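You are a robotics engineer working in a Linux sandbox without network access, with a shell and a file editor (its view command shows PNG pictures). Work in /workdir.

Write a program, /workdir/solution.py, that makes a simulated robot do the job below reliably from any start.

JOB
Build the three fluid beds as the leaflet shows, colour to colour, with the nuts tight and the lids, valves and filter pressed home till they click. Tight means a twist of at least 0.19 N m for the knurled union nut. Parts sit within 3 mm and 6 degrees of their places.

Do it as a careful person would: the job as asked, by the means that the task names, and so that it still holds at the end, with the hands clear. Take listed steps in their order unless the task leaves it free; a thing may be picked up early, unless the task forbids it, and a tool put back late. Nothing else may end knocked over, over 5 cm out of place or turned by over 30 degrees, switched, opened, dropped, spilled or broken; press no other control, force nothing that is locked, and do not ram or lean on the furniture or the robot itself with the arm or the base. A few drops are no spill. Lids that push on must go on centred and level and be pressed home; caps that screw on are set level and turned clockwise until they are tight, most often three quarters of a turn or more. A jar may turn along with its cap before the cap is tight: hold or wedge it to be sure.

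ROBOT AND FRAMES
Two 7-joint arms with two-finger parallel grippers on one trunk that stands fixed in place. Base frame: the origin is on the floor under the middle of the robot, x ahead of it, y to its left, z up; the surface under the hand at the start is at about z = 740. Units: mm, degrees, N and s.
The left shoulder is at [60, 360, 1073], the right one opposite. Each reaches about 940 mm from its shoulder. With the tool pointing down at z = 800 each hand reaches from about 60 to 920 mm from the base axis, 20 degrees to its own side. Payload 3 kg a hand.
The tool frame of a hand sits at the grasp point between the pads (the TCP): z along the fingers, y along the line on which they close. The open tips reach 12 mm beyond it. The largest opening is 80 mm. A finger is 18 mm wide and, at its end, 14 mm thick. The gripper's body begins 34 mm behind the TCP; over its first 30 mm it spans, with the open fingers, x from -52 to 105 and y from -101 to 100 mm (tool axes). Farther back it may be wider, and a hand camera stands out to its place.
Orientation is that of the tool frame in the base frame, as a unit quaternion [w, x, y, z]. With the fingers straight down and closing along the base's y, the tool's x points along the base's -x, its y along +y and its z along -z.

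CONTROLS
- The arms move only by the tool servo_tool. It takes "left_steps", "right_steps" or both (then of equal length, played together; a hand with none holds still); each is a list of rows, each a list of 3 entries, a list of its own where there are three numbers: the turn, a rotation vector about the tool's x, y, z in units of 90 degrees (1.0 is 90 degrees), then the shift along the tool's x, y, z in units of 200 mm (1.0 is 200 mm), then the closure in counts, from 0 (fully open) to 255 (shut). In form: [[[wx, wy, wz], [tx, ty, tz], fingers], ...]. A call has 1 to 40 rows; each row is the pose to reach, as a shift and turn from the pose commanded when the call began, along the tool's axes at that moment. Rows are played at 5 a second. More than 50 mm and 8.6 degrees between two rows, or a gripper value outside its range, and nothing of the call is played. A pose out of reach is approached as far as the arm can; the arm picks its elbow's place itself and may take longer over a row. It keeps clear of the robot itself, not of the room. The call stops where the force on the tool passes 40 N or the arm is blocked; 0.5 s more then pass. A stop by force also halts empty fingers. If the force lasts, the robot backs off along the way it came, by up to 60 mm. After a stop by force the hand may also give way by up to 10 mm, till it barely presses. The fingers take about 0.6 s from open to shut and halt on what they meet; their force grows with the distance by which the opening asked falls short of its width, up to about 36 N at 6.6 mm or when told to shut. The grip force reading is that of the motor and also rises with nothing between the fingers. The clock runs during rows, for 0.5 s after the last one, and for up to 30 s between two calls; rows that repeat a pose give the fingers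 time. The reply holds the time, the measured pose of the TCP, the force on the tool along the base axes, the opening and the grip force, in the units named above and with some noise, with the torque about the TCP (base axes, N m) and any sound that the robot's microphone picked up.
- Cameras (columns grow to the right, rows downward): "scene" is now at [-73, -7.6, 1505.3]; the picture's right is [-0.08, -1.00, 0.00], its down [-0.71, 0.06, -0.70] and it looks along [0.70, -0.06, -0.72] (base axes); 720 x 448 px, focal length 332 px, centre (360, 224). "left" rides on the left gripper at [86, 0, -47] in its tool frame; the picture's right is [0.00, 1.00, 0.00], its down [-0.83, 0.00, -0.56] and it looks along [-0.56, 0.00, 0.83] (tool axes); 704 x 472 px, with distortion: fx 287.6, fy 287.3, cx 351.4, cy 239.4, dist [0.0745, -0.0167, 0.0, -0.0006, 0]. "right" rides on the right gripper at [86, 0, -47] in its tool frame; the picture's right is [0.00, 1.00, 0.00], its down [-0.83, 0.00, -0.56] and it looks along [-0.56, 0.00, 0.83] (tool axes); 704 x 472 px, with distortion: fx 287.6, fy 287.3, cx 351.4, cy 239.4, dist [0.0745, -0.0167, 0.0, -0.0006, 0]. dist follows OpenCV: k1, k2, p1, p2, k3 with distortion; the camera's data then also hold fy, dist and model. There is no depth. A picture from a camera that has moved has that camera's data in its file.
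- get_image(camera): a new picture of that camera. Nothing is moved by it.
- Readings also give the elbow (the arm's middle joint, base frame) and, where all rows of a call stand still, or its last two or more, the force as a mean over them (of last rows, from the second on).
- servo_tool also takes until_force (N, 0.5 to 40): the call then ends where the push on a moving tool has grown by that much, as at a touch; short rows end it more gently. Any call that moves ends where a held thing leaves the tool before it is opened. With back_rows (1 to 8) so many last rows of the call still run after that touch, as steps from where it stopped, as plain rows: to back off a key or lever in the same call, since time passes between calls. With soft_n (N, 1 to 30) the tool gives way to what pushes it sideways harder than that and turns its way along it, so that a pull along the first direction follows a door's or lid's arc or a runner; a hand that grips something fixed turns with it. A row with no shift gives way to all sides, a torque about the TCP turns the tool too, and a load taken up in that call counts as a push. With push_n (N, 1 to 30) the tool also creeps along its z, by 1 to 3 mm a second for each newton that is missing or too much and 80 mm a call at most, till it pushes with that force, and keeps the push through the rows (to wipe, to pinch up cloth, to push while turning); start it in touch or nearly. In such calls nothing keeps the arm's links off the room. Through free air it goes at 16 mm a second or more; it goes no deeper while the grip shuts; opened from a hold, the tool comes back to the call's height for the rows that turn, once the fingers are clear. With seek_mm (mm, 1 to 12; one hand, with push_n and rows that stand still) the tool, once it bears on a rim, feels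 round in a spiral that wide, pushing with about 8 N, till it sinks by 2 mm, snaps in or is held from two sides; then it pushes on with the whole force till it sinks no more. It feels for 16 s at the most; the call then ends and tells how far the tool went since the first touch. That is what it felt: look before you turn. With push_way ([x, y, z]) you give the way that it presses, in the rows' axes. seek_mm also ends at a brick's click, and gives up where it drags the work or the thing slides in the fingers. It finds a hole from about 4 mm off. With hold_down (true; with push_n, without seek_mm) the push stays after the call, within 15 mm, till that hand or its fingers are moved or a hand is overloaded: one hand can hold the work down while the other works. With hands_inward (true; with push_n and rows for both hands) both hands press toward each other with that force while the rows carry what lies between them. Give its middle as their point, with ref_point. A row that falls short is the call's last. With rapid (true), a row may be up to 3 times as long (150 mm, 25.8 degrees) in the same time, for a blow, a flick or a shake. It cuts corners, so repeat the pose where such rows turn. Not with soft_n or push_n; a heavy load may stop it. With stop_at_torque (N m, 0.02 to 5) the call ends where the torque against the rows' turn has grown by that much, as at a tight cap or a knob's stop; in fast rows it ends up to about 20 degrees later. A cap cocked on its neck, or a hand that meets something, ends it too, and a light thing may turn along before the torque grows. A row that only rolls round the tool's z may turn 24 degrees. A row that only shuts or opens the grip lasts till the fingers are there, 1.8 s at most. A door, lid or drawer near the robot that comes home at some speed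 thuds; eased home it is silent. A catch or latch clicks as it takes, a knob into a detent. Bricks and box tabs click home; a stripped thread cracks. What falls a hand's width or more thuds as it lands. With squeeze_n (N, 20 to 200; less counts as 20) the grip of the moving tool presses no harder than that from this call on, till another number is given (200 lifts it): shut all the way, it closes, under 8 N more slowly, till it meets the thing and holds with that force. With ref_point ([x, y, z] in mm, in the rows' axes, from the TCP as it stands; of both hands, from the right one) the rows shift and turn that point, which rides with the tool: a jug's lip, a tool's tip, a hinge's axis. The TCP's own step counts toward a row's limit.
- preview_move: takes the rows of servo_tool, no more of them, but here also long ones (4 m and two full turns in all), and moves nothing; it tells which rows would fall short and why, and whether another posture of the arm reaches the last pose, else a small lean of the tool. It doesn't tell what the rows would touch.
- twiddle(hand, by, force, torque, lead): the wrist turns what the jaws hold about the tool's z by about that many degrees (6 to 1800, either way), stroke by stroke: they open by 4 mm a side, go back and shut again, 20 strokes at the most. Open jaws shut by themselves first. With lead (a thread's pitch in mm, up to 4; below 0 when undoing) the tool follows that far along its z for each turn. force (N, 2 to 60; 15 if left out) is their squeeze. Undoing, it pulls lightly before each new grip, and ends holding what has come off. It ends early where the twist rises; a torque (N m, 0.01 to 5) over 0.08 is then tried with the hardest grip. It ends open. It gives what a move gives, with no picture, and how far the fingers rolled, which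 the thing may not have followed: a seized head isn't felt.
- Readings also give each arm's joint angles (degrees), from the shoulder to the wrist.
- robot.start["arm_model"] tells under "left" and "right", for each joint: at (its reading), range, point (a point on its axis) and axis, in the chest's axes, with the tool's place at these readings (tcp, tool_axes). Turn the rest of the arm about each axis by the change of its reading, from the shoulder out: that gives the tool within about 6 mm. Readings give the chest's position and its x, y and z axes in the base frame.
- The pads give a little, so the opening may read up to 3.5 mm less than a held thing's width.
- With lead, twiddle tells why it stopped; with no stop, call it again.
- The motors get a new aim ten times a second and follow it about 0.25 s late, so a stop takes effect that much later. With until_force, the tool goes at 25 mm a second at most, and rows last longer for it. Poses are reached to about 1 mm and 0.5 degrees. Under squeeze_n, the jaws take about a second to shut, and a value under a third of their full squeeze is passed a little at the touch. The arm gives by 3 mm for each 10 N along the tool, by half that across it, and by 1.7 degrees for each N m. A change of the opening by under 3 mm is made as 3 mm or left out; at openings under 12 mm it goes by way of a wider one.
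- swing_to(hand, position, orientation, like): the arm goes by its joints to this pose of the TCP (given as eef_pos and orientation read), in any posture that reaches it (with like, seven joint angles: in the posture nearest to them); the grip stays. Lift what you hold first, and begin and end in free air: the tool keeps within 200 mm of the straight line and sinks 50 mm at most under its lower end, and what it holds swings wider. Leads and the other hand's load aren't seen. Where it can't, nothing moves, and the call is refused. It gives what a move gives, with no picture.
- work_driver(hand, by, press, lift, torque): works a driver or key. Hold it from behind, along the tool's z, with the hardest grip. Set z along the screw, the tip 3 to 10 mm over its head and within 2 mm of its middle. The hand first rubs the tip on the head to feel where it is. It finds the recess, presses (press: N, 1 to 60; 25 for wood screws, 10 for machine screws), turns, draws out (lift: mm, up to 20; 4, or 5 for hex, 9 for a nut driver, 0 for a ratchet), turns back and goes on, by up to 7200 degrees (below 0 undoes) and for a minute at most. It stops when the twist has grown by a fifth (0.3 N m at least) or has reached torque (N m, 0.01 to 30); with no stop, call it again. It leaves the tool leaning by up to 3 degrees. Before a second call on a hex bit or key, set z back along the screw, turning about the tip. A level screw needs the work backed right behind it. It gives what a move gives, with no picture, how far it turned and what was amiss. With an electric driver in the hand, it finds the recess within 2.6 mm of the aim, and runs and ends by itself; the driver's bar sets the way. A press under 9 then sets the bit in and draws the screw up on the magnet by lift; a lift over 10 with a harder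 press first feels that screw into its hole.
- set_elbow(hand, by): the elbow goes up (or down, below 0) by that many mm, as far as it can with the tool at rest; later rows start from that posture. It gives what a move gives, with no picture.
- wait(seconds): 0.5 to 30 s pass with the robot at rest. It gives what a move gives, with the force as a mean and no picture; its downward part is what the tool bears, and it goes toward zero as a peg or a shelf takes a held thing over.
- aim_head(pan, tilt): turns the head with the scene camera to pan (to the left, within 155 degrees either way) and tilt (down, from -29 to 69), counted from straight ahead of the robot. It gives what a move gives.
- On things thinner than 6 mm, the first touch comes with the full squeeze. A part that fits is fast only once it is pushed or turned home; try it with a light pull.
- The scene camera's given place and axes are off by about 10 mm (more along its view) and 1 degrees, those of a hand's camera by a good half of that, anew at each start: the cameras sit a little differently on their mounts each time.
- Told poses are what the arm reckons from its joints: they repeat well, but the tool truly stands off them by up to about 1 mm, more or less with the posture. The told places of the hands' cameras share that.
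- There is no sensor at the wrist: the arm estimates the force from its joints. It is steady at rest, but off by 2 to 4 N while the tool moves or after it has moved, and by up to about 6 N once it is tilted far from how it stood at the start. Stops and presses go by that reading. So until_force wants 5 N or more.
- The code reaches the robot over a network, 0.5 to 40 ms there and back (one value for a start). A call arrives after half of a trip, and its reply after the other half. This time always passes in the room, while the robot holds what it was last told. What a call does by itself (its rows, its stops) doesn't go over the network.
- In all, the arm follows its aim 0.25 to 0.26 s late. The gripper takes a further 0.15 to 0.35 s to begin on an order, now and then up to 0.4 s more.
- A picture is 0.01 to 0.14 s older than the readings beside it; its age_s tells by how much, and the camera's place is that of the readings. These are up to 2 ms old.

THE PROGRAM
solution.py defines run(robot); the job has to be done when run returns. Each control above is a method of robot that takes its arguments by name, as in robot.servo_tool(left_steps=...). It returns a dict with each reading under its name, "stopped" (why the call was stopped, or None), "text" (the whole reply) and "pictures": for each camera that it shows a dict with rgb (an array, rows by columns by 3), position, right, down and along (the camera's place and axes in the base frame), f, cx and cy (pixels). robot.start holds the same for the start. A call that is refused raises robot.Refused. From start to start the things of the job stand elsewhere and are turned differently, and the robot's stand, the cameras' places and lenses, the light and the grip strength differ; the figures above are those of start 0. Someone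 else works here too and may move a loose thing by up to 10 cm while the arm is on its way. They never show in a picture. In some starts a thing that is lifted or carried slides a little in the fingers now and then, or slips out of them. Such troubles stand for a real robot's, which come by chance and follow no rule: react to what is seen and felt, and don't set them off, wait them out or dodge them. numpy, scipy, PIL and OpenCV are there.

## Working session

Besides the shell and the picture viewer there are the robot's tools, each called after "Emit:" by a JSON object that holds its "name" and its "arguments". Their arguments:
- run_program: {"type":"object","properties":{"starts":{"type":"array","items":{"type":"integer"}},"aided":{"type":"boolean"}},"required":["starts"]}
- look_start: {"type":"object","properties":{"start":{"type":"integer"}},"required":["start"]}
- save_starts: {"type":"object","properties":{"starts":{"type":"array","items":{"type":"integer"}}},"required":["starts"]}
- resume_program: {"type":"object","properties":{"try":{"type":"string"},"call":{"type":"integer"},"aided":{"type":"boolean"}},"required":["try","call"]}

Start 0 reads:
clock: 0.0
left_eef_pos: [613.3, 191.2, 1077.9]
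left_orientation: [-0.001, 0.0, 1.0, 0.0]
left_contact_force: [0.0, 0.0, 0.0]
left_moment: [0.0, 0.0, 0.0]
left_width: 80.0
left_gripper_force: 0.0
left_joint angles: [11.6, 5.0, 5.5, 111.2, -0.5, 63.9, 17.4]
left_elbow: [165.8, 330.1, 1381.0]
right_eef_pos: [503.4, -270.3, 1026.4]
right_orientation: [0.0, 0.0, 1.0, 0.0]
right_contact_force: [0.0, 0.0, 0.0]
right_moment: [0.0, 0.0, 0.0]
right_width: 80.0
right_gripper_force: 0.1
right_joint angles: [5.5, -13.2, 5.9, 140.3, 1.7, 52.9, 10.2]
right_elbow: [66.9, -350.9, 1399.2]
chest position: [-0.0, 0.1, 1073.1]
chest axes: [[1.0, 0.0, 0.0], [0.0, 1.0, 0.0], [0.0, 0.0, 1.0]]
head pan, tilt: [-4.8, 45.7]
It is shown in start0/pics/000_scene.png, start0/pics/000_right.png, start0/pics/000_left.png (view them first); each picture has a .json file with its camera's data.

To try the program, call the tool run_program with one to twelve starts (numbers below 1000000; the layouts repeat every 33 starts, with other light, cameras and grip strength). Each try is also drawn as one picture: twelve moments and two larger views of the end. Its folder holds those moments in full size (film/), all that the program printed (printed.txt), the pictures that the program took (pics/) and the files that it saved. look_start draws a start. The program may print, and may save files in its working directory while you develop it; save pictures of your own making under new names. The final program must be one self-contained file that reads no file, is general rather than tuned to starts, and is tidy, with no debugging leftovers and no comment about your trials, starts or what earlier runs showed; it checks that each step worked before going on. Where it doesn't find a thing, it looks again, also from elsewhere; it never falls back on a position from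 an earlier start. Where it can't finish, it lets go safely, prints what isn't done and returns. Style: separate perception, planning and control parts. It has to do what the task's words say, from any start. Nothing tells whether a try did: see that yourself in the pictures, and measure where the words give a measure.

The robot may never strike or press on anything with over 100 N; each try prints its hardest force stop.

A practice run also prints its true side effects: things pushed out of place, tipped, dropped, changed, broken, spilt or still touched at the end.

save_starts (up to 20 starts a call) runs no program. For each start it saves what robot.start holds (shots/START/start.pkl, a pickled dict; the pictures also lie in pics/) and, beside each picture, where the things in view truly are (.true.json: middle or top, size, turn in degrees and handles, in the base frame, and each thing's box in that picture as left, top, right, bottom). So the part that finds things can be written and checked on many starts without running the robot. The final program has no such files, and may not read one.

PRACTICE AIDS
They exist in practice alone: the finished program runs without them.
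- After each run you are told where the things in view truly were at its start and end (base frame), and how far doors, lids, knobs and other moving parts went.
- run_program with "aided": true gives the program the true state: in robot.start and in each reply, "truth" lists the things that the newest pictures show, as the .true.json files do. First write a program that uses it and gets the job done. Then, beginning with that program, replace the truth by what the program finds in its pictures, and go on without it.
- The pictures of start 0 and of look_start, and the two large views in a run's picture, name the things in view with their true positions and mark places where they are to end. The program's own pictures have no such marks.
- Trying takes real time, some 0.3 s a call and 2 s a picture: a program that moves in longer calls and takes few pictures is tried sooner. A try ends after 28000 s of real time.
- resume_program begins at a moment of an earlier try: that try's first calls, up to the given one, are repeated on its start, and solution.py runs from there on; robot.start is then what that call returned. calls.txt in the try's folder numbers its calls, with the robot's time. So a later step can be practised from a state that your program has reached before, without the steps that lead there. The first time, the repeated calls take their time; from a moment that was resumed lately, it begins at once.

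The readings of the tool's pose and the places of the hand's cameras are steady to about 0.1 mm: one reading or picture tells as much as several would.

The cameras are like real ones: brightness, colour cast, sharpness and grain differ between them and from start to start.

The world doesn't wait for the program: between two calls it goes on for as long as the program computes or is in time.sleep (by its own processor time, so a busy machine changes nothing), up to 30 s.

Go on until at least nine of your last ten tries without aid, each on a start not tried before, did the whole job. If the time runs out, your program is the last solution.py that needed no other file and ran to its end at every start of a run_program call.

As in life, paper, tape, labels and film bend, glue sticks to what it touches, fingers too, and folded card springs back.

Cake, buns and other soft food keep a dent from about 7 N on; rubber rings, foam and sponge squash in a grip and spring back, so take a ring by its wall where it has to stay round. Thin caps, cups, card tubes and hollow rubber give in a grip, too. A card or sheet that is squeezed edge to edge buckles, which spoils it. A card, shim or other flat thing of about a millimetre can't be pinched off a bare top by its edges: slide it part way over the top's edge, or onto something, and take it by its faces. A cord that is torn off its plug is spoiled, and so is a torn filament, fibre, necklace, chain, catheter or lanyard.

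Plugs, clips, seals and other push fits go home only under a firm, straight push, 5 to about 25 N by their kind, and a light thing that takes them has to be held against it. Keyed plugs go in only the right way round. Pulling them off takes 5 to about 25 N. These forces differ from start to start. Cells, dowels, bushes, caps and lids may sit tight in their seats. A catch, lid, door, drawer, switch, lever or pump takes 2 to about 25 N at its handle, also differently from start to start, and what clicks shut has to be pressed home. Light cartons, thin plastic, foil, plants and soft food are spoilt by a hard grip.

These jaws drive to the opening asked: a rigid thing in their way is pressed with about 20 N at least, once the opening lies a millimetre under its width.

```bash
cd /workdir; ls -laR . | head -50; cat start0/pics/*.json; nproc; free -g; python3 -c "import cv2, scipy, numpy; print(cv2.__version__, scipy.__version__, numpy.__version__)"
```

```text
.:
total 16
drwxr-xr-x  4 agent agent 4096 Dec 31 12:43 .
drwxr-xr-x 22 root  root  4096 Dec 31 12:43 ..
drwxr-xr-x  2 agent agent 4096 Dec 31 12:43 pics
drwxr-xr-x  3 agent agent 4096 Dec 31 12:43 start0

./pics:
total 8
drwxr-xr-x 2 agent agent 4096 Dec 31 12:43 .
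drwxr-xr-x 4 agent agent 4096 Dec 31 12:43 ..

./start0:
total 12
drwxr-xr-x 3 agent agent 4096 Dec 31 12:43 .
drwxr-xr-x 4 agent agent 4096 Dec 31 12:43 ..
drwxr-xr-x 2 agent agent 4096 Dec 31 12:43 pics

./start0/pics:
total 1236
drwxr-xr-x 2 agent agent   4096 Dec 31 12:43 .
drwxr-xr-x 3 agent agent   4096 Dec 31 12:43 ..
-rw-r--r-- 1 agent agent    265 Jan  1  1970 000_left.json
-rw-r--r-- 1 agent agent 384481 Jan  1  1970 000_left.png
-rw-r--r-- 1 agent agent    270 Jan  1  1970 000_right.json
-rw-r--r-- 1 agent agent 458412 Jan  1  1970 000_right.png
-rw-r--r-- 1 agent agent    196 Jan  1  1970 000_scene.json
-rw-r--r-- 1 agent agent 397916 Jan  1  1970 000_scene.png
{"position": [527.5, 190.4, 1125.7], "right": [0.0, 1.0, 0.0013], "down": [0.8275, -0.0008, 0.5614], "along": [0.5614, 0.001, -0.8276], "f": 287.6, "cx": 351.4, "cy": 239.4, "fy": 287.3, "dist": [0.0745, -0.0167, 0.0, -0.0006, 0], "model": "radial", "age_s": 0.116}{"position": [418.3, -270.7, 1074.2], "right": [0.0009, 1.0, 0.0007], "down": [0.8272, -0.0012, 0.5619], "along": [0.5619, 0.0001, -0.8272], "f": 287.6, "cx": 351.4, "cy": 239.4, "fy": 287.3, "dist": [0.0745, -0.0167, 0.0, -0.0006, 0], "model": "radial", "age_s": 0.124}{"position": [-73.0, -7.6, 1505.3], "right": [-0.0834, -0.9965, 0.0], "down": [-0.7129, 0.0596, -0.6988], "along": [0.6963, -0.0583, -0.7153], "f": 332.2, "cx": 360.0, "cy": 224.0, "age_s": 0.108}2
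               total        used        free      shared  buff/cache   available
Mem:               3           0           3           0           0           3
Swap:              0           0           0
4.12.0 1.16.1 2.3.5
```

View /workdir/start0/pics/000_scene.png

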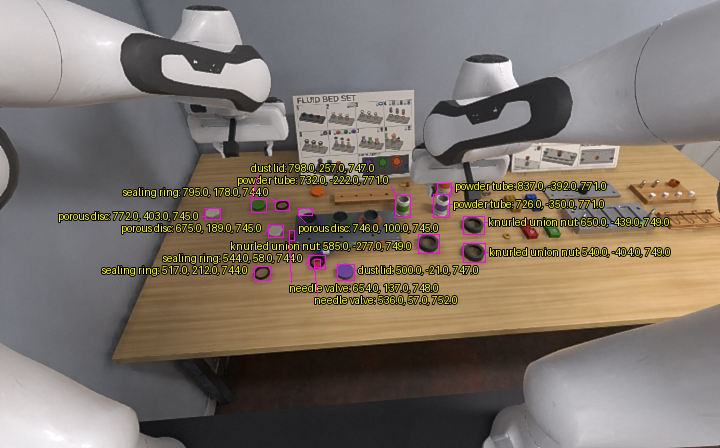

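View /workdir/start0/pics/000_right.png

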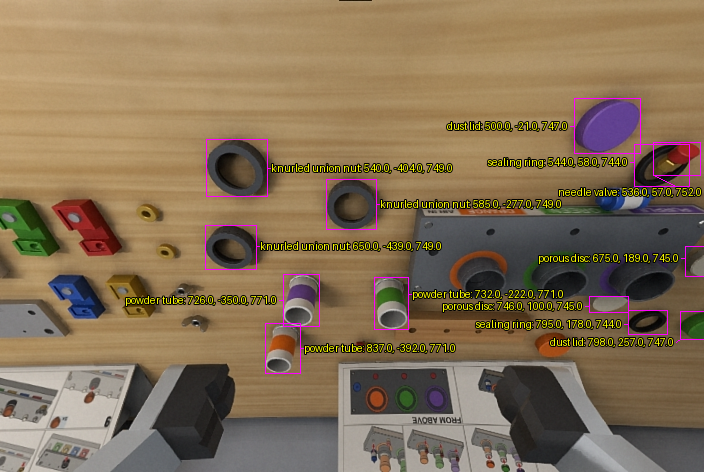

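View /workdir/start0/pics/000_left.png

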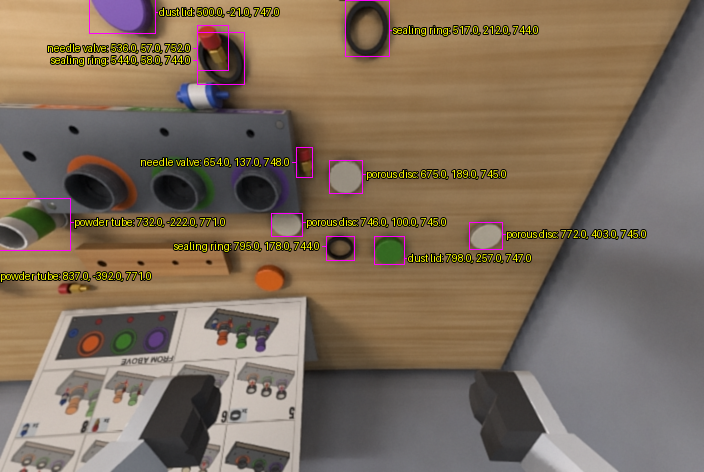

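Emit:
{"name": "save_starts", "arguments": {"starts": [0,1,2,3,4,5,6,7,8,9,10,11,12,13,14,15,16,17,18,19]}}

```text
shots/0: start.pkl, pics/000_scene.true.json, pics/000_right.true.json, pics/000_left.true.json
shots/1: start.pkl, pics/000_scene.true.json, pics/000_right.true.json, pics/000_left.true.json
shots/2: start.pkl, pics/000_scene.true.json, pics/000_right.true.json, pics/000_left.true.json
shots/3: start.pkl, pics/000_scene.true.json, pics/000_right.true.json, pics/000_left.true.json
shots/4: start.pkl, pics/000_scene.true.json, pics/000_right.true.json, pics/000_left.true.json
shots/5: start.pkl, pics/000_scene.true.json, pics/000_right.true.json, pics/000_left.true.json
shots/6: start.pkl, pics/000_scene.true.json, pics/000_right.true.json, pics/000_left.true.json
shots/7: start.pkl, pics/000_scene.true.json, pics/000_right.true.json, pics/000_left.true.json
shots/8: start.pkl, pics/000_scene.true.json, pics/000_right.true.json, pics/000_left.true.json
shots/9: start.pkl, pics/000_scene.true.json, pics/000_right.true.json, pics/000_left.true.json
shots/10: start.pkl, pics/000_scene.true.json, pics/000_right.true.json, pics/000_left.true.json
shots/11: start.pkl, pics/000_scene.true.json, pics/000_right.true.json, pics/000_left.true.json
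shots/12: start.pkl, pics/000_scene.true.json, pics/000_right.true.json, pics/000_left.true.json
shots/13: start.pkl, pics/000_scene.true.json, pics/000_right.true.json, pics/000_left.true.json
shots/14: start.pkl, pics/000_scene.true.json, pics/000_right.true.json, pics/000_left.true.json
shots/15: start.pkl, pics/000_scene.true.json, pics/000_right.true.json, pics/000_left.true.json
shots/16: start.pkl, pics/000_scene.true.json, pics/000_right.true.json, pics/000_left.true.json
shots/17: start.pkl, pics/000_scene.true.json, pics/000_right.true.json, pics/000_left.true.json
shots/18: start.pkl, pics/000_scene.true.json, pics/000_right.true.json, pics/000_left.true.json
shots/19: start.pkl, pics/000_scene.true.json, pics/000_right.true.json, pics/000_left.true.json
```

```bash
cd /workdir; ls -R shots/0; cat shots/0/pics/000_scene.true.json; echo; python3 -c "
import pickle
s=pickle.load(open('shots/0/start.pkl','rb'))
for k,v in s.items():
    if k=='pictures':
        for c,p in v.items(): print(c,{a:(b if a!='rgb' else b.shape) for a,b in p.items()})
    else: print(k,repr(v))
"; pip list 2>/dev/null
```

```text
shots/0:
pics
start.pkl

shots/0/pics:
000_left.json
000_left.png
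000_left.true.json
000_right.json
000_right.png
000_right.true.json
000_scene.json
000_scene.png
000_scene.true.json
{"time_s": 0.0, "things": [{"name": "porous disc", "centre": [746.0, 100.0, 745.0], "size": [45.0, 45.0, 10.0], "yaw": 138.0, "tilt": 0, "foot_top_z": [740.0, 750.0], "box": [298, 208, 312, 215]}, {"name": "sealing ring", "centre": [517.0, 212.0, 744.0], "size": [45.0, 45.0, 8.0], "yaw": 179.0, "tilt": 0, "foot_top_z": [740.0, 748.0], "box": [254, 266, 270, 280]}, {"name": "powder tube", "centre": [726.0, -350.0, 771.0], "size": [45.0, 45.0, 62.0], "yaw": -117.0, "tilt": 0, "foot_top_z": [740.0, 802.0], "box": [433, 194, 449, 217]}, {"name": "porous disc", "centre": [675.0, 189.0, 745.0], "size": [45.0, 45.0, 10.0], "yaw": -154.0, "tilt": 0, "foot_top_z": [740.0, 750.0], "box": [268, 225, 283, 237]}, {"name": "sealing ring", "centre": [795.0, 178.0, 744.0], "size": [45.0, 45.0, 8.0], "yaw": 143.0, "tilt": 0, "foot_top_z": [740.0, 748.0], "box": [275, 200, 289, 210]}, {"name": "powder tube", "centre": [732.0, -222.0, 771.0], "size": [45.0, 45.0, 62.0], "yaw": 163.0, "tilt": 0, "foot_top_z": [740.0, 802.0], "box": [395, 195, 410, 217]}, {"name": "porous disc", "centre": [772.0, 403.0, 745.0], "size": [45.0, 45.0, 10.0], "yaw": 10.0, "tilt": 0, "foot_top_z": [740.0, 750.0], "box": [205, 208, 220, 219]}, {"name": "sealing ring", "centre": [544.0, 58.0, 744.0], "size": [45.0, 45.0, 8.0], "yaw": -47.0, "tilt": 0, "foot_top_z": [740.0, 748.0], "box": [309, 255, 325, 269]}, {"name": "powder tube", "centre": [837.0, -392.0, 771.0], "size": [45.0, 45.0, 62.0], "yaw": 141.0, "tilt": 0, "foot_top_z": [740.0, 802.0], "box": [437, 183, 451, 194]}, {"name": "knurled union nut", "centre": [585.0, -277.0, 749.0], "size": [59.0, 59.0, 19.0], "yaw": 64.0, "tilt": 0, "foot_top_z":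 [740.0, 759.0], "box": [418, 234, 439, 253]}, {"name": "dust lid", "centre": [500.0, -21.0, 747.0], "size": [47.0, 47.0, 15.0], "yaw": 178.0, "tilt": 0, "foot_top_z": [740.0, 755.0], "box": [337, 264, 354, 280]}, {"name": "needle valve", "centre": [654.0, 137.0, 748.0], "size": [18.0, 18.0, 36.0], "yaw": 101.0, "tilt": 84, "foot_top_z": [734.0, 762.0], "box": [289, 230, 294, 240]}, {"name": "knurled union nut", "centre": [540.0, -404.0, 749.0], "size": [59.0, 59.0, 19.0], "yaw": -170.0, "tilt": 0, "foot_top_z": [740.0, 759.0], "box": [463, 243, 485, 262]}, {"name": "dust lid", "centre": [798.0, 257.0, 747.0], "size": [47.0, 47.0, 15.0], "yaw": 78.0, "tilt": 0, "foot_top_z": [740.0, 755.0], "box": [251, 199, 266, 212]}, {"name": "needle valve", "centre": [536.0, 57.0, 752.0], "size": [18.0, 18.0, 36.0], "yaw": 5.0, "tilt": 60, "foot_top_z": [735.0, 769.0], "box": [314, 259, 320, 267]}, {"name": "knurled union nut", "centre": [650.0, -439.0, 749.0], "size": [59.0, 59.0, 19.0], "yaw": 91.0, "tilt": 0, "foot_top_z": [740.0, 759.0], "box": [463, 216, 484, 234]}]}
stopped None
text 'clock: 0.0\nleft_eef_pos: [613.3, 191.2, 1077.9]\nleft_orientation: [-0.001, 0.0, 1.0, 0.0]\nleft_contact_force: [0.0, 0.0, 0.0]\nleft_moment: [0.0, 0.0, 0.0]\nleft_width: 80.0\nleft_gripper_force: 0.0\nleft_joint angles: [11.6, 5.0, 5.5, 111.2, -0.5, 63.9, 17.4]\nleft_elbow: [165.8, 330.1, 1381.0]\nright_eef_pos: [503.4, -270.3, 1026.4]\nright_orientation: [0.0, 0.0, 1.0, 0.0]\nright_contact_force: [0.0, 0.0, 0.0]\nright_moment: [0.0, 0.0, 0.0]\nright_width: 80.0\nright_gripper_force: 0.1\nright_joint angles: [5.5, -13.2, 5.9, 140.3, 1.7, 52.9, 10.2]\nright_elbow: [66.9, -350.9, 1399.2]\nchest position: [-0.0, 0.1, 1073.1]\nchest axes: [[1.0, 0.0, 0.0], [0.0, 1.0, 0.0], [0.0, 0.0, 1.0]]\nhead pan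, tilt: [-4.8, 45.7]'
clock 0.0
left_eef_pos [613.3, 191.2, 1077.9]
left_orientation [-0.001, 0.0, 1.0, 0.0]
left_contact_force [0.0, 0.0, 0.0]
left_moment [0.0, 0.0, 0.0]
left_width 80.0
left_gripper_force 0.0
left_joint angles [11.6, 5.0, 5.5, 111.2, -0.5, 63.9, 17.4]
left_elbow [165.8, 330.1, 1381.0]
right_eef_pos [503.4, -270.3, 1026.4]
right_orientation [0.0, 0.0, 1.0, 0.0]
right_contact_force [0.0, 0.0, 0.0]
right_moment [0.0, 0.0, 0.0]
right_width 80.0
right_gripper_force 0.1
right_joint angles [5.5, -13.2, 5.9, 140.3, 1.7, 52.9, 10.2]
right_elbow [66.9, -350.9, 1399.2]
chest position [-0.0, 0.1, 1073.1]
chest axes [[1.0, 0.0, 0.0], [0.0, 1.0, 0.0], [0.0, 0.0, 1.0]]
head pan, tilt [-4.8, 45.7]
scene {'position': array([ -73. ,   -7.6, 1505.3]), 'right': array([-0.0834, -0.9965,  0.    ]), 'down': array([-0.7129,  0.0596, -0.6988]), 'along': array([ 0.6963, -0.0583, -0.7153]), 'f': 332.2, 'cx': 360.0, 'cy': 224.0, 'age_s': 0.108, 'rgb': (448, 720, 3)}
right {'position': array([ 418.3, -270.7, 1074.2]), 'right': array([9.e-04, 1.e+00, 7.e-04]), 'down': array([ 0.8272, -0.0012,  0.5619]), 'along': array([ 5.619e-01,  1.000e-04, -8.272e-01]), 'f': 287.6, 'cx': 351.4, 'cy': 239.4, 'fy': 287.3, 'dist': array([ 0.0745, -0.0167,  0.    , -0.0006,  0.    ]), 'model': 'radial', 'age_s': 0.124, 'rgb': (472, 704, 3)}
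left {'position': array([ 527.5,  190.4, 1125.7]), 'right': array([0.    , 1.    , 0.0013]), 'down': array([ 8.275e-01, -8.000e-04,  5.614e-01]), 'along': array([ 0.5614,  0.001 , -0.8276]), 'f': 287.6, 'cx': 351.4, 'cy': 239.4, 'fy': 287.3, 'dist': array([ 0.0745, -0.0167,  0.    , -0.0006,  0.    ]), 'model': 'radial', 'age_s': 0.116, 'rgb': (472, 704, 3)}
arm_model {'left': {'at': [11.6, 5.05, 5.53, 111.17, -0.54, 63.88, 17.38], 'range': [[-164.0, 164.0], [-99.0, 99.0], [-164.0, 164.0], [6.0, 174.0], [-164.0, 164.0], [-33.0, 179.0], [-209.0, 119.0]], 'point': [[60.0, 360.0, 0.0], [60.0, 360.0, 0.0], [87.2, 354.4, 314.8], [165.8, 330.2, 307.6], [529.7, 217.4, 212.1], [529.7, 217.4, 212.1], [613.5, 191.2, 105.0]], 'axis': [[0.0, 0.0, -1.0], [0.201, 0.9796, 0.0], [-0.0862, 0.0177, -0.9961], [0.2941, 0.9557, -0.0085], [-0.8565, 0.2675, 0.4413], [0.2981, 0.9545, 0.0], [0.0011, -0.0004, 1.0]], 'slides': [False, False, False, False, False, False, False], 'tcp': [613.4, 191.2, 5.0], 'tool_axes': [[-1.0, -0.0007, 0.0011], [-0.0007, 1.0, 0.0004], [-0.0011, 0.0004, -1.0]]}, 'right': {'at': [5.46, -13.16, 5.85, 140.25, 1.66, 52.89, 10.18], 'range': [[-164.0, 164.0], [-99.0, 99.0], [-164.0, 164.0], [6.0, 174.0], [-164.0, 164.0], [-33.0, 179.0], [-209.0, 119.0]], 'point': [[60.0, -360.0, 0.0], [60.0, -360.0, 0.0], [-11.6, -366.8, 307.7], [67.1, -350.9, 326.4], [417.0, -285.8, 160.2], [417.0, -285.8, 160.2], [503.6, -270.3, 53.2]], 'axis': [[0.0, 0.0, 1.0], [-0.0952, 0.9955, 0.0], [-0.2266, -0.0217, 0.9737], [-0.1935, 0.9808, -0.0232], [0.7846, 0.1405, -0.6039], [-0.1764, 0.9843, -0.0001], [-0.0006, -0.0002, -1.0]], 'slides': [False, False, False, False, False, False, False], 'tcp': [503.5, -270.3, -46.8], 'tool_axes': [[-1.0, 0.0003, 0.0006], [0.0003, 1.0, -0.0002], [-0.0006, -0.0002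, -1.0]]}}
```

View /workdir/shots/0/pics/000_scene.png

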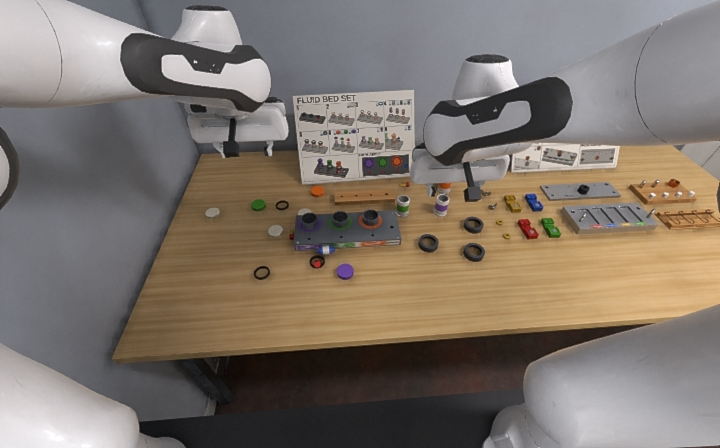

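```bash
cd /workdir; cat > lst.py <<'E'
import json,sys,glob
for s in sys.argv[1:]:
    T={}
    for c in ['scene','left','right']:
        j=json.load(open(f'shots/{s}/pics/000_{c}.true.json'))
        for t in j['things']:
            T[(t['name'],tuple(t['centre']) if 'centre' in t else str(t))]=t
        ex=[k for k in j if k not in('things','time_s')]
        if ex: print({k:j[k] for k in ex})
    print('start',s)
    for k in sorted(T):
        t=T[k]; print('  ',{a:b for a,b in t.items() if a!='box'})
E
python3 lst.py 0 1 2; python3 -c "
from PIL import Image
W=Image.new('RGB',(2*1000,4*440))
for i in range(8):
    im=Image.open(f'shots/{i+1}/pics/000_scene.png').crop((110,80,610,300)).resize((1000,440),Image.LANCZOS)
    W.paste(im,((i%2)*1000,(i//2)*440))
W.save('/tmp/m.png')
"
```

```text
start 0
   {'name': 'dust lid', 'centre': [500.0, -21.0, 747.0], 'size': [47.0, 47.0, 15.0], 'yaw': 178.0, 'tilt': 0, 'foot_top_z': [740.0, 755.0]}
   {'name': 'dust lid', 'centre': [798.0, 257.0, 747.0], 'size': [47.0, 47.0, 15.0], 'yaw': 78.0, 'tilt': 0, 'foot_top_z': [740.0, 755.0]}
   {'name': 'knurled union nut', 'centre': [540.0, -404.0, 749.0], 'size': [59.0, 59.0, 19.0], 'yaw': -170.0, 'tilt': 0, 'foot_top_z': [740.0, 759.0]}
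   {'name': 'knurled union nut', 'centre': [585.0, -277.0, 749.0], 'size': [59.0, 59.0, 19.0], 'yaw': 64.0, 'tilt': 0, 'foot_top_z': [740.0, 759.0]}
   {'name': 'knurled union nut', 'centre': [650.0, -439.0, 749.0], 'size': [59.0, 59.0, 19.0], 'yaw': 91.0, 'tilt': 0, 'foot_top_z': [740.0, 759.0]}
   {'name': 'needle valve', 'centre': [536.0, 57.0, 752.0], 'size': [18.0, 18.0, 36.0], 'yaw': 5.0, 'tilt': 60, 'foot_top_z': [735.0, 769.0]}
   {'name': 'needle valve', 'centre': [654.0, 137.0, 748.0], 'size': [18.0, 18.0, 36.0], 'yaw': 101.0, 'tilt': 84, 'foot_top_z': [734.0, 762.0]}
   {'name': 'porous disc', 'centre': [675.0, 189.0, 745.0], 'size': [45.0, 45.0, 10.0], 'yaw': -154.0, 'tilt': 0, 'foot_top_z': [740.0, 750.0]}
   {'name': 'porous disc', 'centre': [746.0, 100.0, 745.0], 'size': [45.0, 45.0, 10.0], 'yaw': 138.0, 'tilt': 0, 'foot_top_z': [740.0, 750.0]}
   {'name': 'porous disc', 'centre': [772.0, 403.0, 745.0], 'size': [45.0, 45.0, 10.0], 'yaw': 10.0, 'tilt': 0, 'foot_top_z': [740.0, 750.0]}
   {'name': 'powder tube', 'centre': [726.0, -350.0, 771.0], 'size': [45.0, 45.0, 62.0], 'yaw': -117.0, 'tilt': 0, 'foot_top_z': [740.0, 802.0]}
   {'name': 'powder tube', 'centre': [732.0, -222.0, 771.0], 'size': [45.0, 45.0, 62.0], 'yaw': 163.0, 'tilt': 0, 'foot_top_z': [740.0, 802.0]}
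   {'name': 'powder tube', 'centre': [837.0, -392.0, 771.0], 'size': [45.0, 45.0, 62.0], 'yaw': 141.0, 'tilt': 0, 'foot_top_z': [740.0, 802.0]}
   {'name': 'sealing ring', 'centre': [517.0, 212.0, 744.0], 'size': [45.0, 45.0, 8.0], 'yaw': 179.0, 'tilt': 0, 'foot_top_z': [740.0, 748.0]}
   {'name': 'sealing ring', 'centre': [544.0, 58.0, 744.0], 'size': [45.0, 45.0, 8.0], 'yaw': -47.0, 'tilt': 0, 'foot_top_z': [740.0, 748.0]}
   {'name': 'sealing ring', 'centre': [795.0, 178.0, 744.0], 'size': [45.0, 45.0, 8.0], 'yaw': 143.0, 'tilt': 0, 'foot_top_z': [740.0, 748.0]}
start 1
   {'name': 'dust lid', 'centre': [668.0, 231.0, 747.0], 'size': [47.0, 47.0, 15.0], 'yaw': 106.0, 'tilt': 0, 'foot_top_z': [740.0, 755.0]}
   {'name': 'dust lid', 'centre': [697.0, 55.0, 747.0], 'size': [47.0, 47.0, 15.0], 'yaw': 88.0, 'tilt': 0, 'foot_top_z': [740.0, 755.0]}
   {'name': 'knurled union nut', 'centre': [443.0, -167.0, 749.0], 'size': [59.0, 59.0, 19.0], 'yaw': -116.0, 'tilt': 0, 'foot_top_z': [740.0, 759.0]}
   {'name': 'knurled union nut', 'centre': [601.0, -393.0, 749.0], 'size': [59.0, 59.0, 19.0], 'yaw': 48.0, 'tilt': 0, 'foot_top_z': [740.0, 759.0]}
   {'name': 'knurled union nut', 'centre': [721.0, -314.0, 749.0], 'size': [59.0, 59.0, 19.0], 'yaw': -30.0, 'tilt': 0, 'foot_top_z': [740.0, 759.0]}
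   {'name': 'needle valve', 'centre': [658.0, -208.0, 748.0], 'size': [18.0, 18.0, 36.0], 'yaw': -8.0, 'tilt': 84, 'foot_top_z': [738.0, 759.0]}
   {'name': 'needle valve', 'centre': [689.0, -150.0, 748.0], 'size': [18.0, 18.0, 36.0], 'yaw': -120.0, 'tilt': 84, 'foot_top_z': [738.0, 759.0]}
   {'name': 'porous disc', 'centre': [516.0, 170.0, 745.0], 'size': [45.0, 45.0, 10.0], 'yaw': 71.0, 'tilt': 0, 'foot_top_z': [740.0, 750.0]}
   {'name': 'porous disc', 'centre': [553.0, 295.0, 745.0], 'size': [45.0, 45.0, 10.0], 'yaw': 138.0, 'tilt': 0, 'foot_top_z': [740.0, 750.0]}
   {'name': 'porous disc', 'centre': [799.0, 155.0, 745.0], 'size': [45.0, 45.0, 10.0], 'yaw': -153.0, 'tilt': 0, 'foot_top_z': [740.0, 750.0]}
   {'name': 'powder tube', 'centre': [456.0, -468.0, 771.0], 'size': [45.0, 45.0, 62.0], 'yaw': -160.0, 'tilt': 0, 'foot_top_z': [740.0, 802.0]}
   {'name': 'powder tube', 'centre': [505.0, 25.0, 771.0], 'size': [45.0, 45.0, 62.0], 'yaw': -51.0, 'tilt': 0, 'foot_top_z': [740.0, 802.0]}
   {'name': 'powder tube', 'centre': [588.0, -248.0, 771.0], 'size': [45.0, 45.0, 62.0], 'yaw': -75.0, 'tilt': 0, 'foot_top_z': [740.0, 802.0]}
   {'name': 'sealing ring', 'centre': [594.0, 184.0, 744.0], 'size': [45.0, 45.0, 8.0], 'yaw': -109.0, 'tilt': 0, 'foot_top_z': [740.0, 748.0]}
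   {'name': 'sealing ring', 'centre': [746.0, 366.0, 744.0], 'size': [45.0, 45.0, 8.0], 'yaw': 120.0, 'tilt': 0, 'foot_top_z': [740.0, 748.0]}
   {'name': 'sealing ring', 'centre': [830.0, 255.0, 744.0], 'size': [45.0, 45.0, 8.0], 'yaw': 67.0, 'tilt': 0, 'foot_top_z': [740.0, 748.0]}
start 2
   {'name': 'dust lid', 'centre': [770.0, 149.0, 747.0], 'size': [47.0, 47.0, 15.0], 'yaw': -72.0, 'tilt': 0, 'foot_top_z': [740.0, 755.0]}
   {'name': 'dust lid', 'centre': [815.0, 250.0, 747.0], 'size': [47.0, 47.0, 15.0], 'yaw': -88.0, 'tilt': 0, 'foot_top_z': [740.0, 755.0]}
   {'name': 'knurled union nut', 'centre': [626.0, -262.0, 749.0], 'size': [59.0, 59.0, 19.0], 'yaw': -139.0, 'tilt': 0, 'foot_top_z': [740.0, 759.0]}
   {'name': 'knurled union nut', 'centre': [659.0, -164.0, 749.0], 'size': [59.0, 59.0, 19.0], 'yaw': -5.0, 'tilt': 0, 'foot_top_z': [740.0, 759.0]}
   {'name': 'knurled union nut', 'centre': [751.0, -263.0, 749.0], 'size': [59.0, 59.0, 19.0], 'yaw': -172.0, 'tilt': 0, 'foot_top_z': [740.0, 759.0]}
   {'name': 'needle valve', 'centre': [731.0, -190.0, 748.0], 'size': [18.0, 18.0, 36.0], 'yaw': -85.0, 'tilt': 84, 'foot_top_z': [738.0, 759.0]}
   {'name': 'needle valve', 'centre': [742.0, 269.0, 748.0], 'size': [18.0, 18.0, 36.0], 'yaw': -99.0, 'tilt': 84, 'foot_top_z': [734.0, 763.0]}
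   {'name': 'porous disc', 'centre': [415.0, 181.0, 745.0], 'size': [45.0, 45.0, 10.0], 'yaw': -66.0, 'tilt': 0, 'foot_top_z': [740.0, 750.0]}
   {'name': 'porous disc', 'centre': [652.0, 359.0, 745.0], 'size': [45.0, 45.0, 10.0], 'yaw': -64.0, 'tilt': 0, 'foot_top_z': [740.0, 750.0]}
   {'name': 'porous disc', 'centre': [842.0, 372.0, 745.0], 'size': [45.0, 45.0, 10.0], 'yaw': -105.0, 'tilt': 0, 'foot_top_z': [740.0, 750.0]}
   {'name': 'powder tube', 'centre': [420.0, -10.0, 771.0], 'size': [45.0, 45.0, 62.0], 'yaw': -147.0, 'tilt': 0, 'foot_top_z': [740.0, 802.0]}
   {'name': 'powder tube', 'centre': [483.0, -350.0, 771.0], 'size': [45.0, 45.0, 62.0], 'yaw': -178.0, 'tilt': 0, 'foot_top_z': [740.0, 802.0]}
   {'name': 'powder tube', 'centre': [876.0, -246.0, 771.0], 'size': [45.0, 45.0, 62.0], 'yaw': 124.0, 'tilt': 0, 'foot_top_z': [740.0, 802.0]}
   {'name': 'sealing ring', 'centre': [392.0, 308.0, 744.0], 'size': [45.0, 45.0, 8.0], 'yaw': 91.0, 'tilt': 0, 'foot_top_z': [740.0, 748.0]}
   {'name': 'sealing ring', 'centre': [657.0, 266.0, 744.0], 'size': [45.0, 45.0, 8.0], 'yaw': 11.0, 'tilt': 0, 'foot_top_z': [740.0, 748.0]}
   {'name': 'sealing ring', 'centre': [744.0, 315.0, 744.0], 'size': [45.0, 45.0, 8.0], 'yaw': 41.0, 'tilt': 0, 'foot_top_z': [740.0, 748.0]}
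```

View /tmp/m.png

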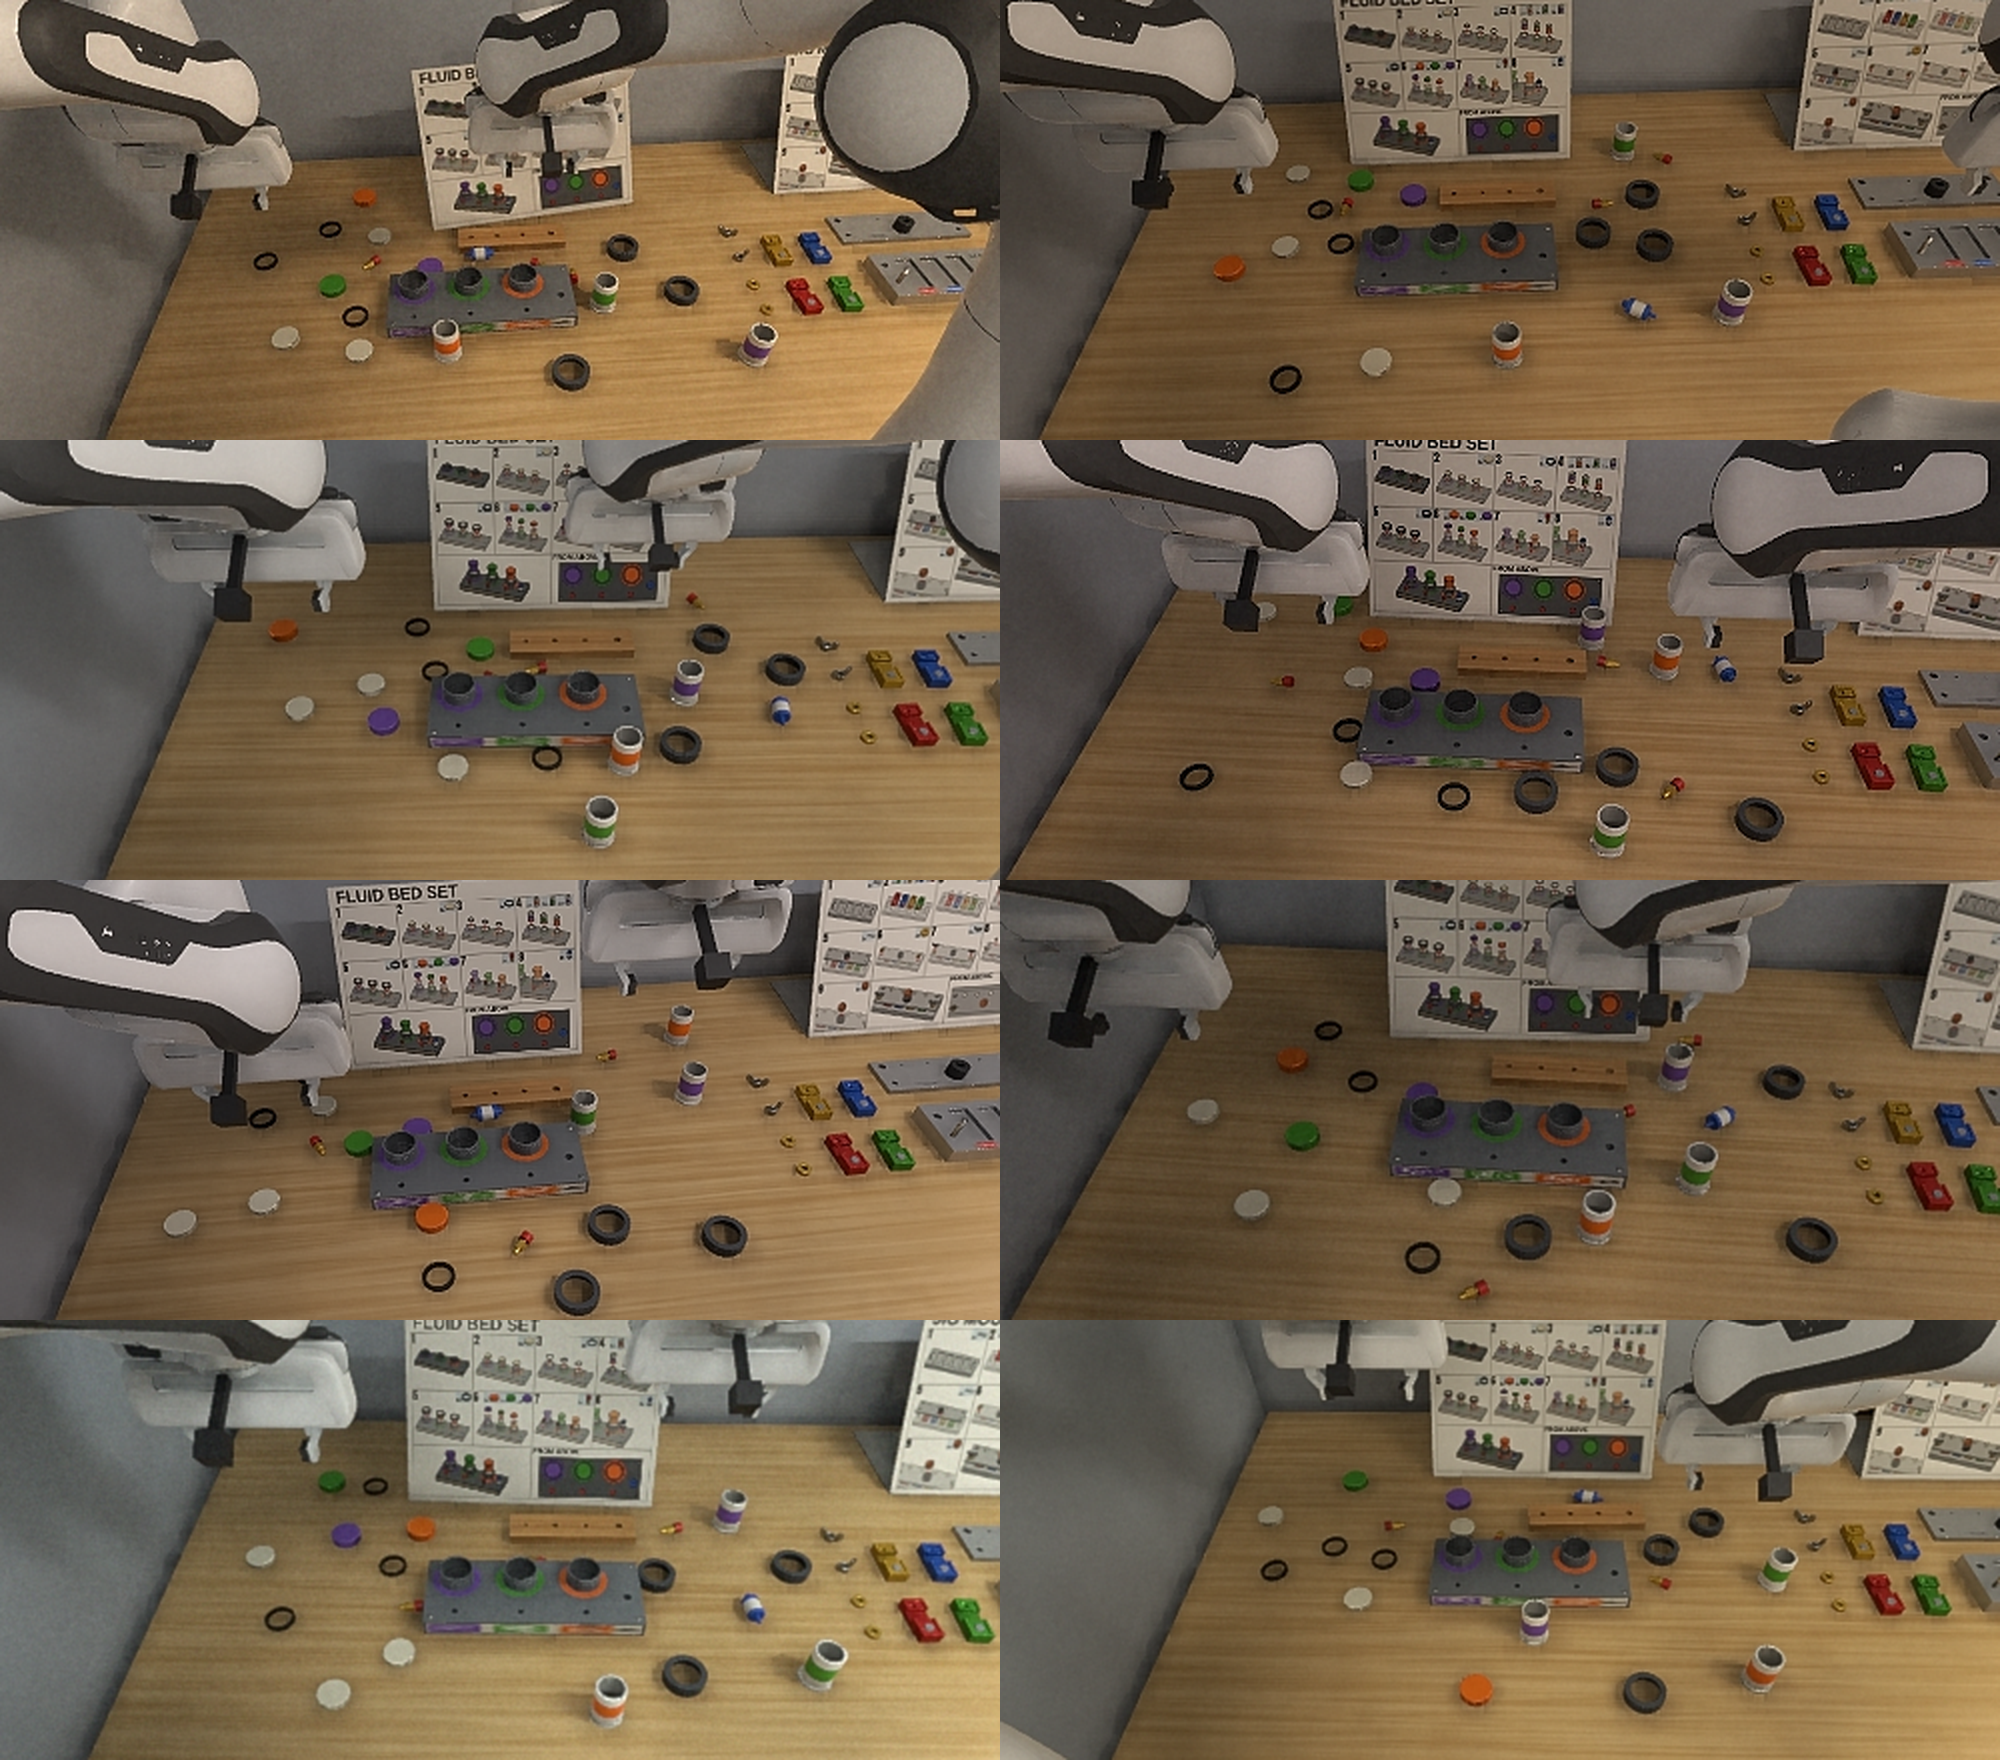

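```bash
mkdir -p /workdir/dev; cd /workdir; cat > dev/base0.py <<'E'
import numpy as np, cv2, pickle, time
from scipy.spatial.transform import Rotation as Rot

def rot(axis, deg):
    a=np.asarray(axis,float); return Rot.from_rotvec(a/np.linalg.norm(a)*np.radians(deg)).as_matrix()
DOWN=np.diag([-1.,1.,-1.])
def tool_rot(yaw=0., pitch=0.):
    # pitch>0: fingers lean away from the camera side (camera looks more level)
    return rot([0,0,1],yaw)@rot([0,1,0],-pitch)@DOWN

class Arm:
    def __init__(s, robot, side):
        s.r=robot; s.side=side; s.last=robot.start
        s.p,s.R=s.meas(); s.grip=int(round((80-s.width)/80*255))
    def meas(s):
        q=s.last[s.side+'_orientation']
        return np.array(s.last[s.side+'_eef_pos'],float), Rot.from_quat([q[1],q[2],q[3],q[0]]).as_matrix()
    @property
    def width(s): return s.last[s.side+'_width']
    @property
    def force(s): return np.array(s.last[s.side+'_contact_force'])
    @property
    def moment(s): return np.array(s.last[s.side+'_moment'])
    def rows(s,p,R,step=40.,astep=8.,grip=None,hold=0):
        g=s.grip if grip is None else grip
        dp=s.R.T@(np.asarray(p,float)-s.p); w=np.degrees(Rot.from_matrix(s.R.T@R).as_rotvec())
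        n=max(1,int(np.ceil(max(np.linalg.norm(dp)/step,np.linalg.norm(w)/astep))))
        return n,dp,w,g
    def move(s,p=None,R=None,step=40.,astep=8.,grip=None,hold=0,verbose=False,**kw):
        p=s.p if p is None else np.asarray(p,float); R=s.R if R is None else R
        while True:
            n,dp,w,g=s.rows(p,R,step,astep,grip)
            m=min(n,40-hold)
            rows=[[(w*(i+1)/n/90).tolist(),(dp*(i+1)/n/200).tolist(),g] for i in range(m)]
            if m==n: rows+=[rows[-1]]*hold
            s.last=s.r.servo_tool(**{s.side+'_steps':rows},**kw); s.grip=g
            s.p=s.p+s.R@dp*m/n; s.R=s.R@Rot.from_rotvec(np.radians(w*m/n)).as_matrix()
            if verbose: print(s.last['text'])
            if s.last['stopped'] or 'push_n' in kw or 'soft_n' in kw:
                s.p,s.R=s.meas(); return s.last
            if m==n: return s.last
    def err(s):
        p,R=s.meas(); return np.round(p-s.p,2), np.round(np.degrees(Rot.from_matrix(R@s.R.T).as_rotvec()),2)
    def pic(s): 
        s.last=s.r.get_image(camera=s.side); return s.last['pictures'][s.side]
E
cat dev/base0.py > solution.py; cat >> solution.py <<'E'
def run(robot):
    import os
    print(os.getcwd(), os.listdir('.'), [a for a in dir(robot) if not a.startswith('_')])
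    print(robot.start.get('truth'))
    L=Arm(robot,'left'); Rr=Arm(robot,'right')
    t=time.time()
    r=Rr.move([450,-450,1050],DOWN,verbose=True); print(r.keys(), r['pictures'].keys(), time.time()-t)
    for p,R in [([760,60,1010],tool_rot(0,45)),([800,60,1010],tool_rot(0,45)),([800,-90,1010],tool_rot(0,45)),([790,-90,920],tool_rot(0,45)),([790,60,920],tool_rot(0,45)),([650,-40,1000],tool_rot(0,-30)),([650,-40,900],tool_rot(0,-30)),([560,-40,860],tool_rot(0,20)),([640,40,860],tool_rot(0,0))]:
        L.move(p,R); print(L.err(), L.last['stopped'], L.last['left_joint angles'])
        t=time.time(); L.pic(); print(time.time()-t, L.last['clock'])
    print(L.last['text']); print(L.last.get('truth'))
E
```

```text
(no output)
```

Emit:
{"name": "run_program", "arguments": {"starts": [0], "aided": true}}

```text
start 0: the program crashed; ended at 4 s after 3 calls; force stops 0; side effects: none; picture: runs/002_start0/film.png
truly, at the start (base frame, mm): porous disc middle [746.0, 100.0, 745.0], turned 138.0 degrees; sealing ring middle [517.0, 212.0, 744.0], turned 179.0 degrees; powder tube middle [726.0, -350.0, 771.0], turned -117.0 degrees; porous disc middle [675.0, 189.0, 745.0], turned -154.0 degrees; sealing ring middle [795.0, 178.0, 744.0], turned 143.0 degrees; powder tube middle [732.0, -222.0, 771.0], turned 163.0 degrees; porous disc middle [772.0, 403.0, 745.0], turned 10.0 degrees; sealing ring middle [544.0, 58.0, 744.0], turned -47.0 degrees; powder tube middle [837.0, -392.0, 771.0], turned 141.0 degrees; knurled union nut middle [585.0, -277.0, 749.0], turned 64.0 degrees; dust lid middle [500.0, -21.0, 747.0], turned 178.0 degrees; needle valve middle [654.0, 137.0, 748.0], turned 101.0 degrees; knurled union nut middle [540.0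, -404.0, 749.0], turned -170.0 degrees; dust lid middle [798.0, 257.0, 747.0], turned 78.0 degrees; needle valve middle [536.0, 57.0, 752.0], turned 5.0 degrees; knurled union nut middle [650.0, -439.0, 749.0], turned 91.0 degrees
truly, at the end (base frame, mm): porous disc middle [746.0, 100.0, 745.0], turned 138.0 degrees; sealing ring middle [517.0, 212.0, 744.0], turned 179.0 degrees; powder tube middle [726.0, -350.0, 771.0], turned -117.0 degrees; porous disc middle [675.0, 189.0, 745.0], turned -154.0 degrees; sealing ring middle [795.0, 178.0, 744.0], turned 143.0 degrees; powder tube middle [732.0, -222.0, 771.0], turned 163.0 degrees; porous disc middle [772.0, 403.0, 745.0], turned 10.0 degrees; sealing ring middle [544.0, 58.0, 744.0], turned -47.0 degrees; powder tube middle [837.0, -392.0, 771.0], turned 141.0 degrees; knurled union nut middle [585.0, -277.0, 749.0], turned 64.0 degrees; dust lid middle [500.0, -21.0, 747.0], turned 178.0 degrees; needle valve middle [654.0, 137.0, 748.0], turned 101.0 degrees; knurled union nut middle [540.0, -404.0, 749.0], turned -170.0 degrees; dust lid middle [798.0, 257.0, 747.0], turned 78.0 degrees; needle valve middle [536.0, 57.0, 752.0], turned 5.0 degrees; knurled union nut middle [650.0, -439.0, 749.0], turned 91.0 degrees
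], 'size': [18.0, 18.0, 36.0], 'yaw': 101.0, 'tilt': 84, 'foot_top_z': [734.0, 762.0]}, {'name': 'knurled union nut', 'centre': [540.0, -404.0, 749.0], 'size': [59.0, 59.0, 19.0], 'yaw': -170.0, 'tilt': 0, 'foot_top_z': [740.0, 759.0]}, {'name': 'dust lid', 'centre': [798.0, 257.0, 747.0], 'size': [47.0, 47.0, 15.0], 'yaw': 78.0, 'tilt': 0, 'foot_top_z': [740.0, 755.0]}, {'name': 'needle valve', 'centre': [536.0, 57.0, 752.0], 'size': [18.0, 18.0, 36.0], 'yaw': 5.0, 'tilt': 60, 'foot_top_z': [735.0, 769.0]}, {'name': 'knurled union nut', 'centre': [650.0, -439.0, 749.0], 'size': [59.0, 59.0, 19.0], 'yaw': 91.0, 'tilt': 0, 'foot_top_z': [740.0, 759.0]}]
clock: 1.7
left_eef_pos: [613.3, 190.9, 1078.0]
left_orientation: [-0.001, 0.0, 1.0, 0.0]
left_contact_force: [-0.1, -0.2, 0.2]
left_moment: [-0.14, 0.03, 0.05]
left_width: 80.0
left_gripper_force: 0.1
left_joint angles: [11.6, 5.0, 5.5, 111.2, -0.5, 63.9, 17.4]
left_elbow: [165.8, 330.1, 1381.0]
right_eef_pos: [449.8, -450.2, 1049.8]
right_orientation: [0.0, 0.0, 1.0, 0.001]
right_contact_force: [1.2, 1.0, 0.3]
right_moment: [0.0, 0.24, 0.09]
right_width: 80.0
right_gripper_force: 0.1
right_joint angles: [-4.4, -24.7, -8.2, 147.1, -4.0, 57.4, -9.8]
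right_elbow: [1.9, -367.0, 1394.0]
right joints allow a turn about the tool's z of: [180.0, -240.0]
chest position: [-0.1, -0.0, 1073.1]
chest axes: [[1.0, -0.0001, 0.0], [0.0001, 1.0, 0.0001], [0.0, -0.0001, 1.0]]
head pan, tilt: [-4.8, 45.7]
dict_keys(['stopped', 'text', 'clock', 'left_eef_pos', 'left_orientation', 'left_contact_force', 'left_moment', 'left_width', 'left_gripper_force', 'left_joint angles', 'left_elbow', 'right_eef_pos', 'right_orientation', 'right_contact_force', 'right_moment', 'right_width', 'right_gripper_force', 'right_joint angles', 'right_elbow', "right joints allow a turn about the tool's z of", 'chest position', 'chest axes', 'head pan, tilt', 'truth', 'pictures']) dict_keys([]) 0.9512958526611328
(array([ 0.1,  0.7, -0.1]), array([ 0.17, -0.03,  0.19])) None [33.3, 29.2, -13.2, 100.4, -49.9, 14.1, 69.2]
Traceback (most recent call last):
  File "solution.py", line 55, in run
    t=time.time(); L.pic(); print(time.time()-t, L.last['clock'])
                                                 ~~~~~~^^^^^^^^^
KeyError: 'clock'
```

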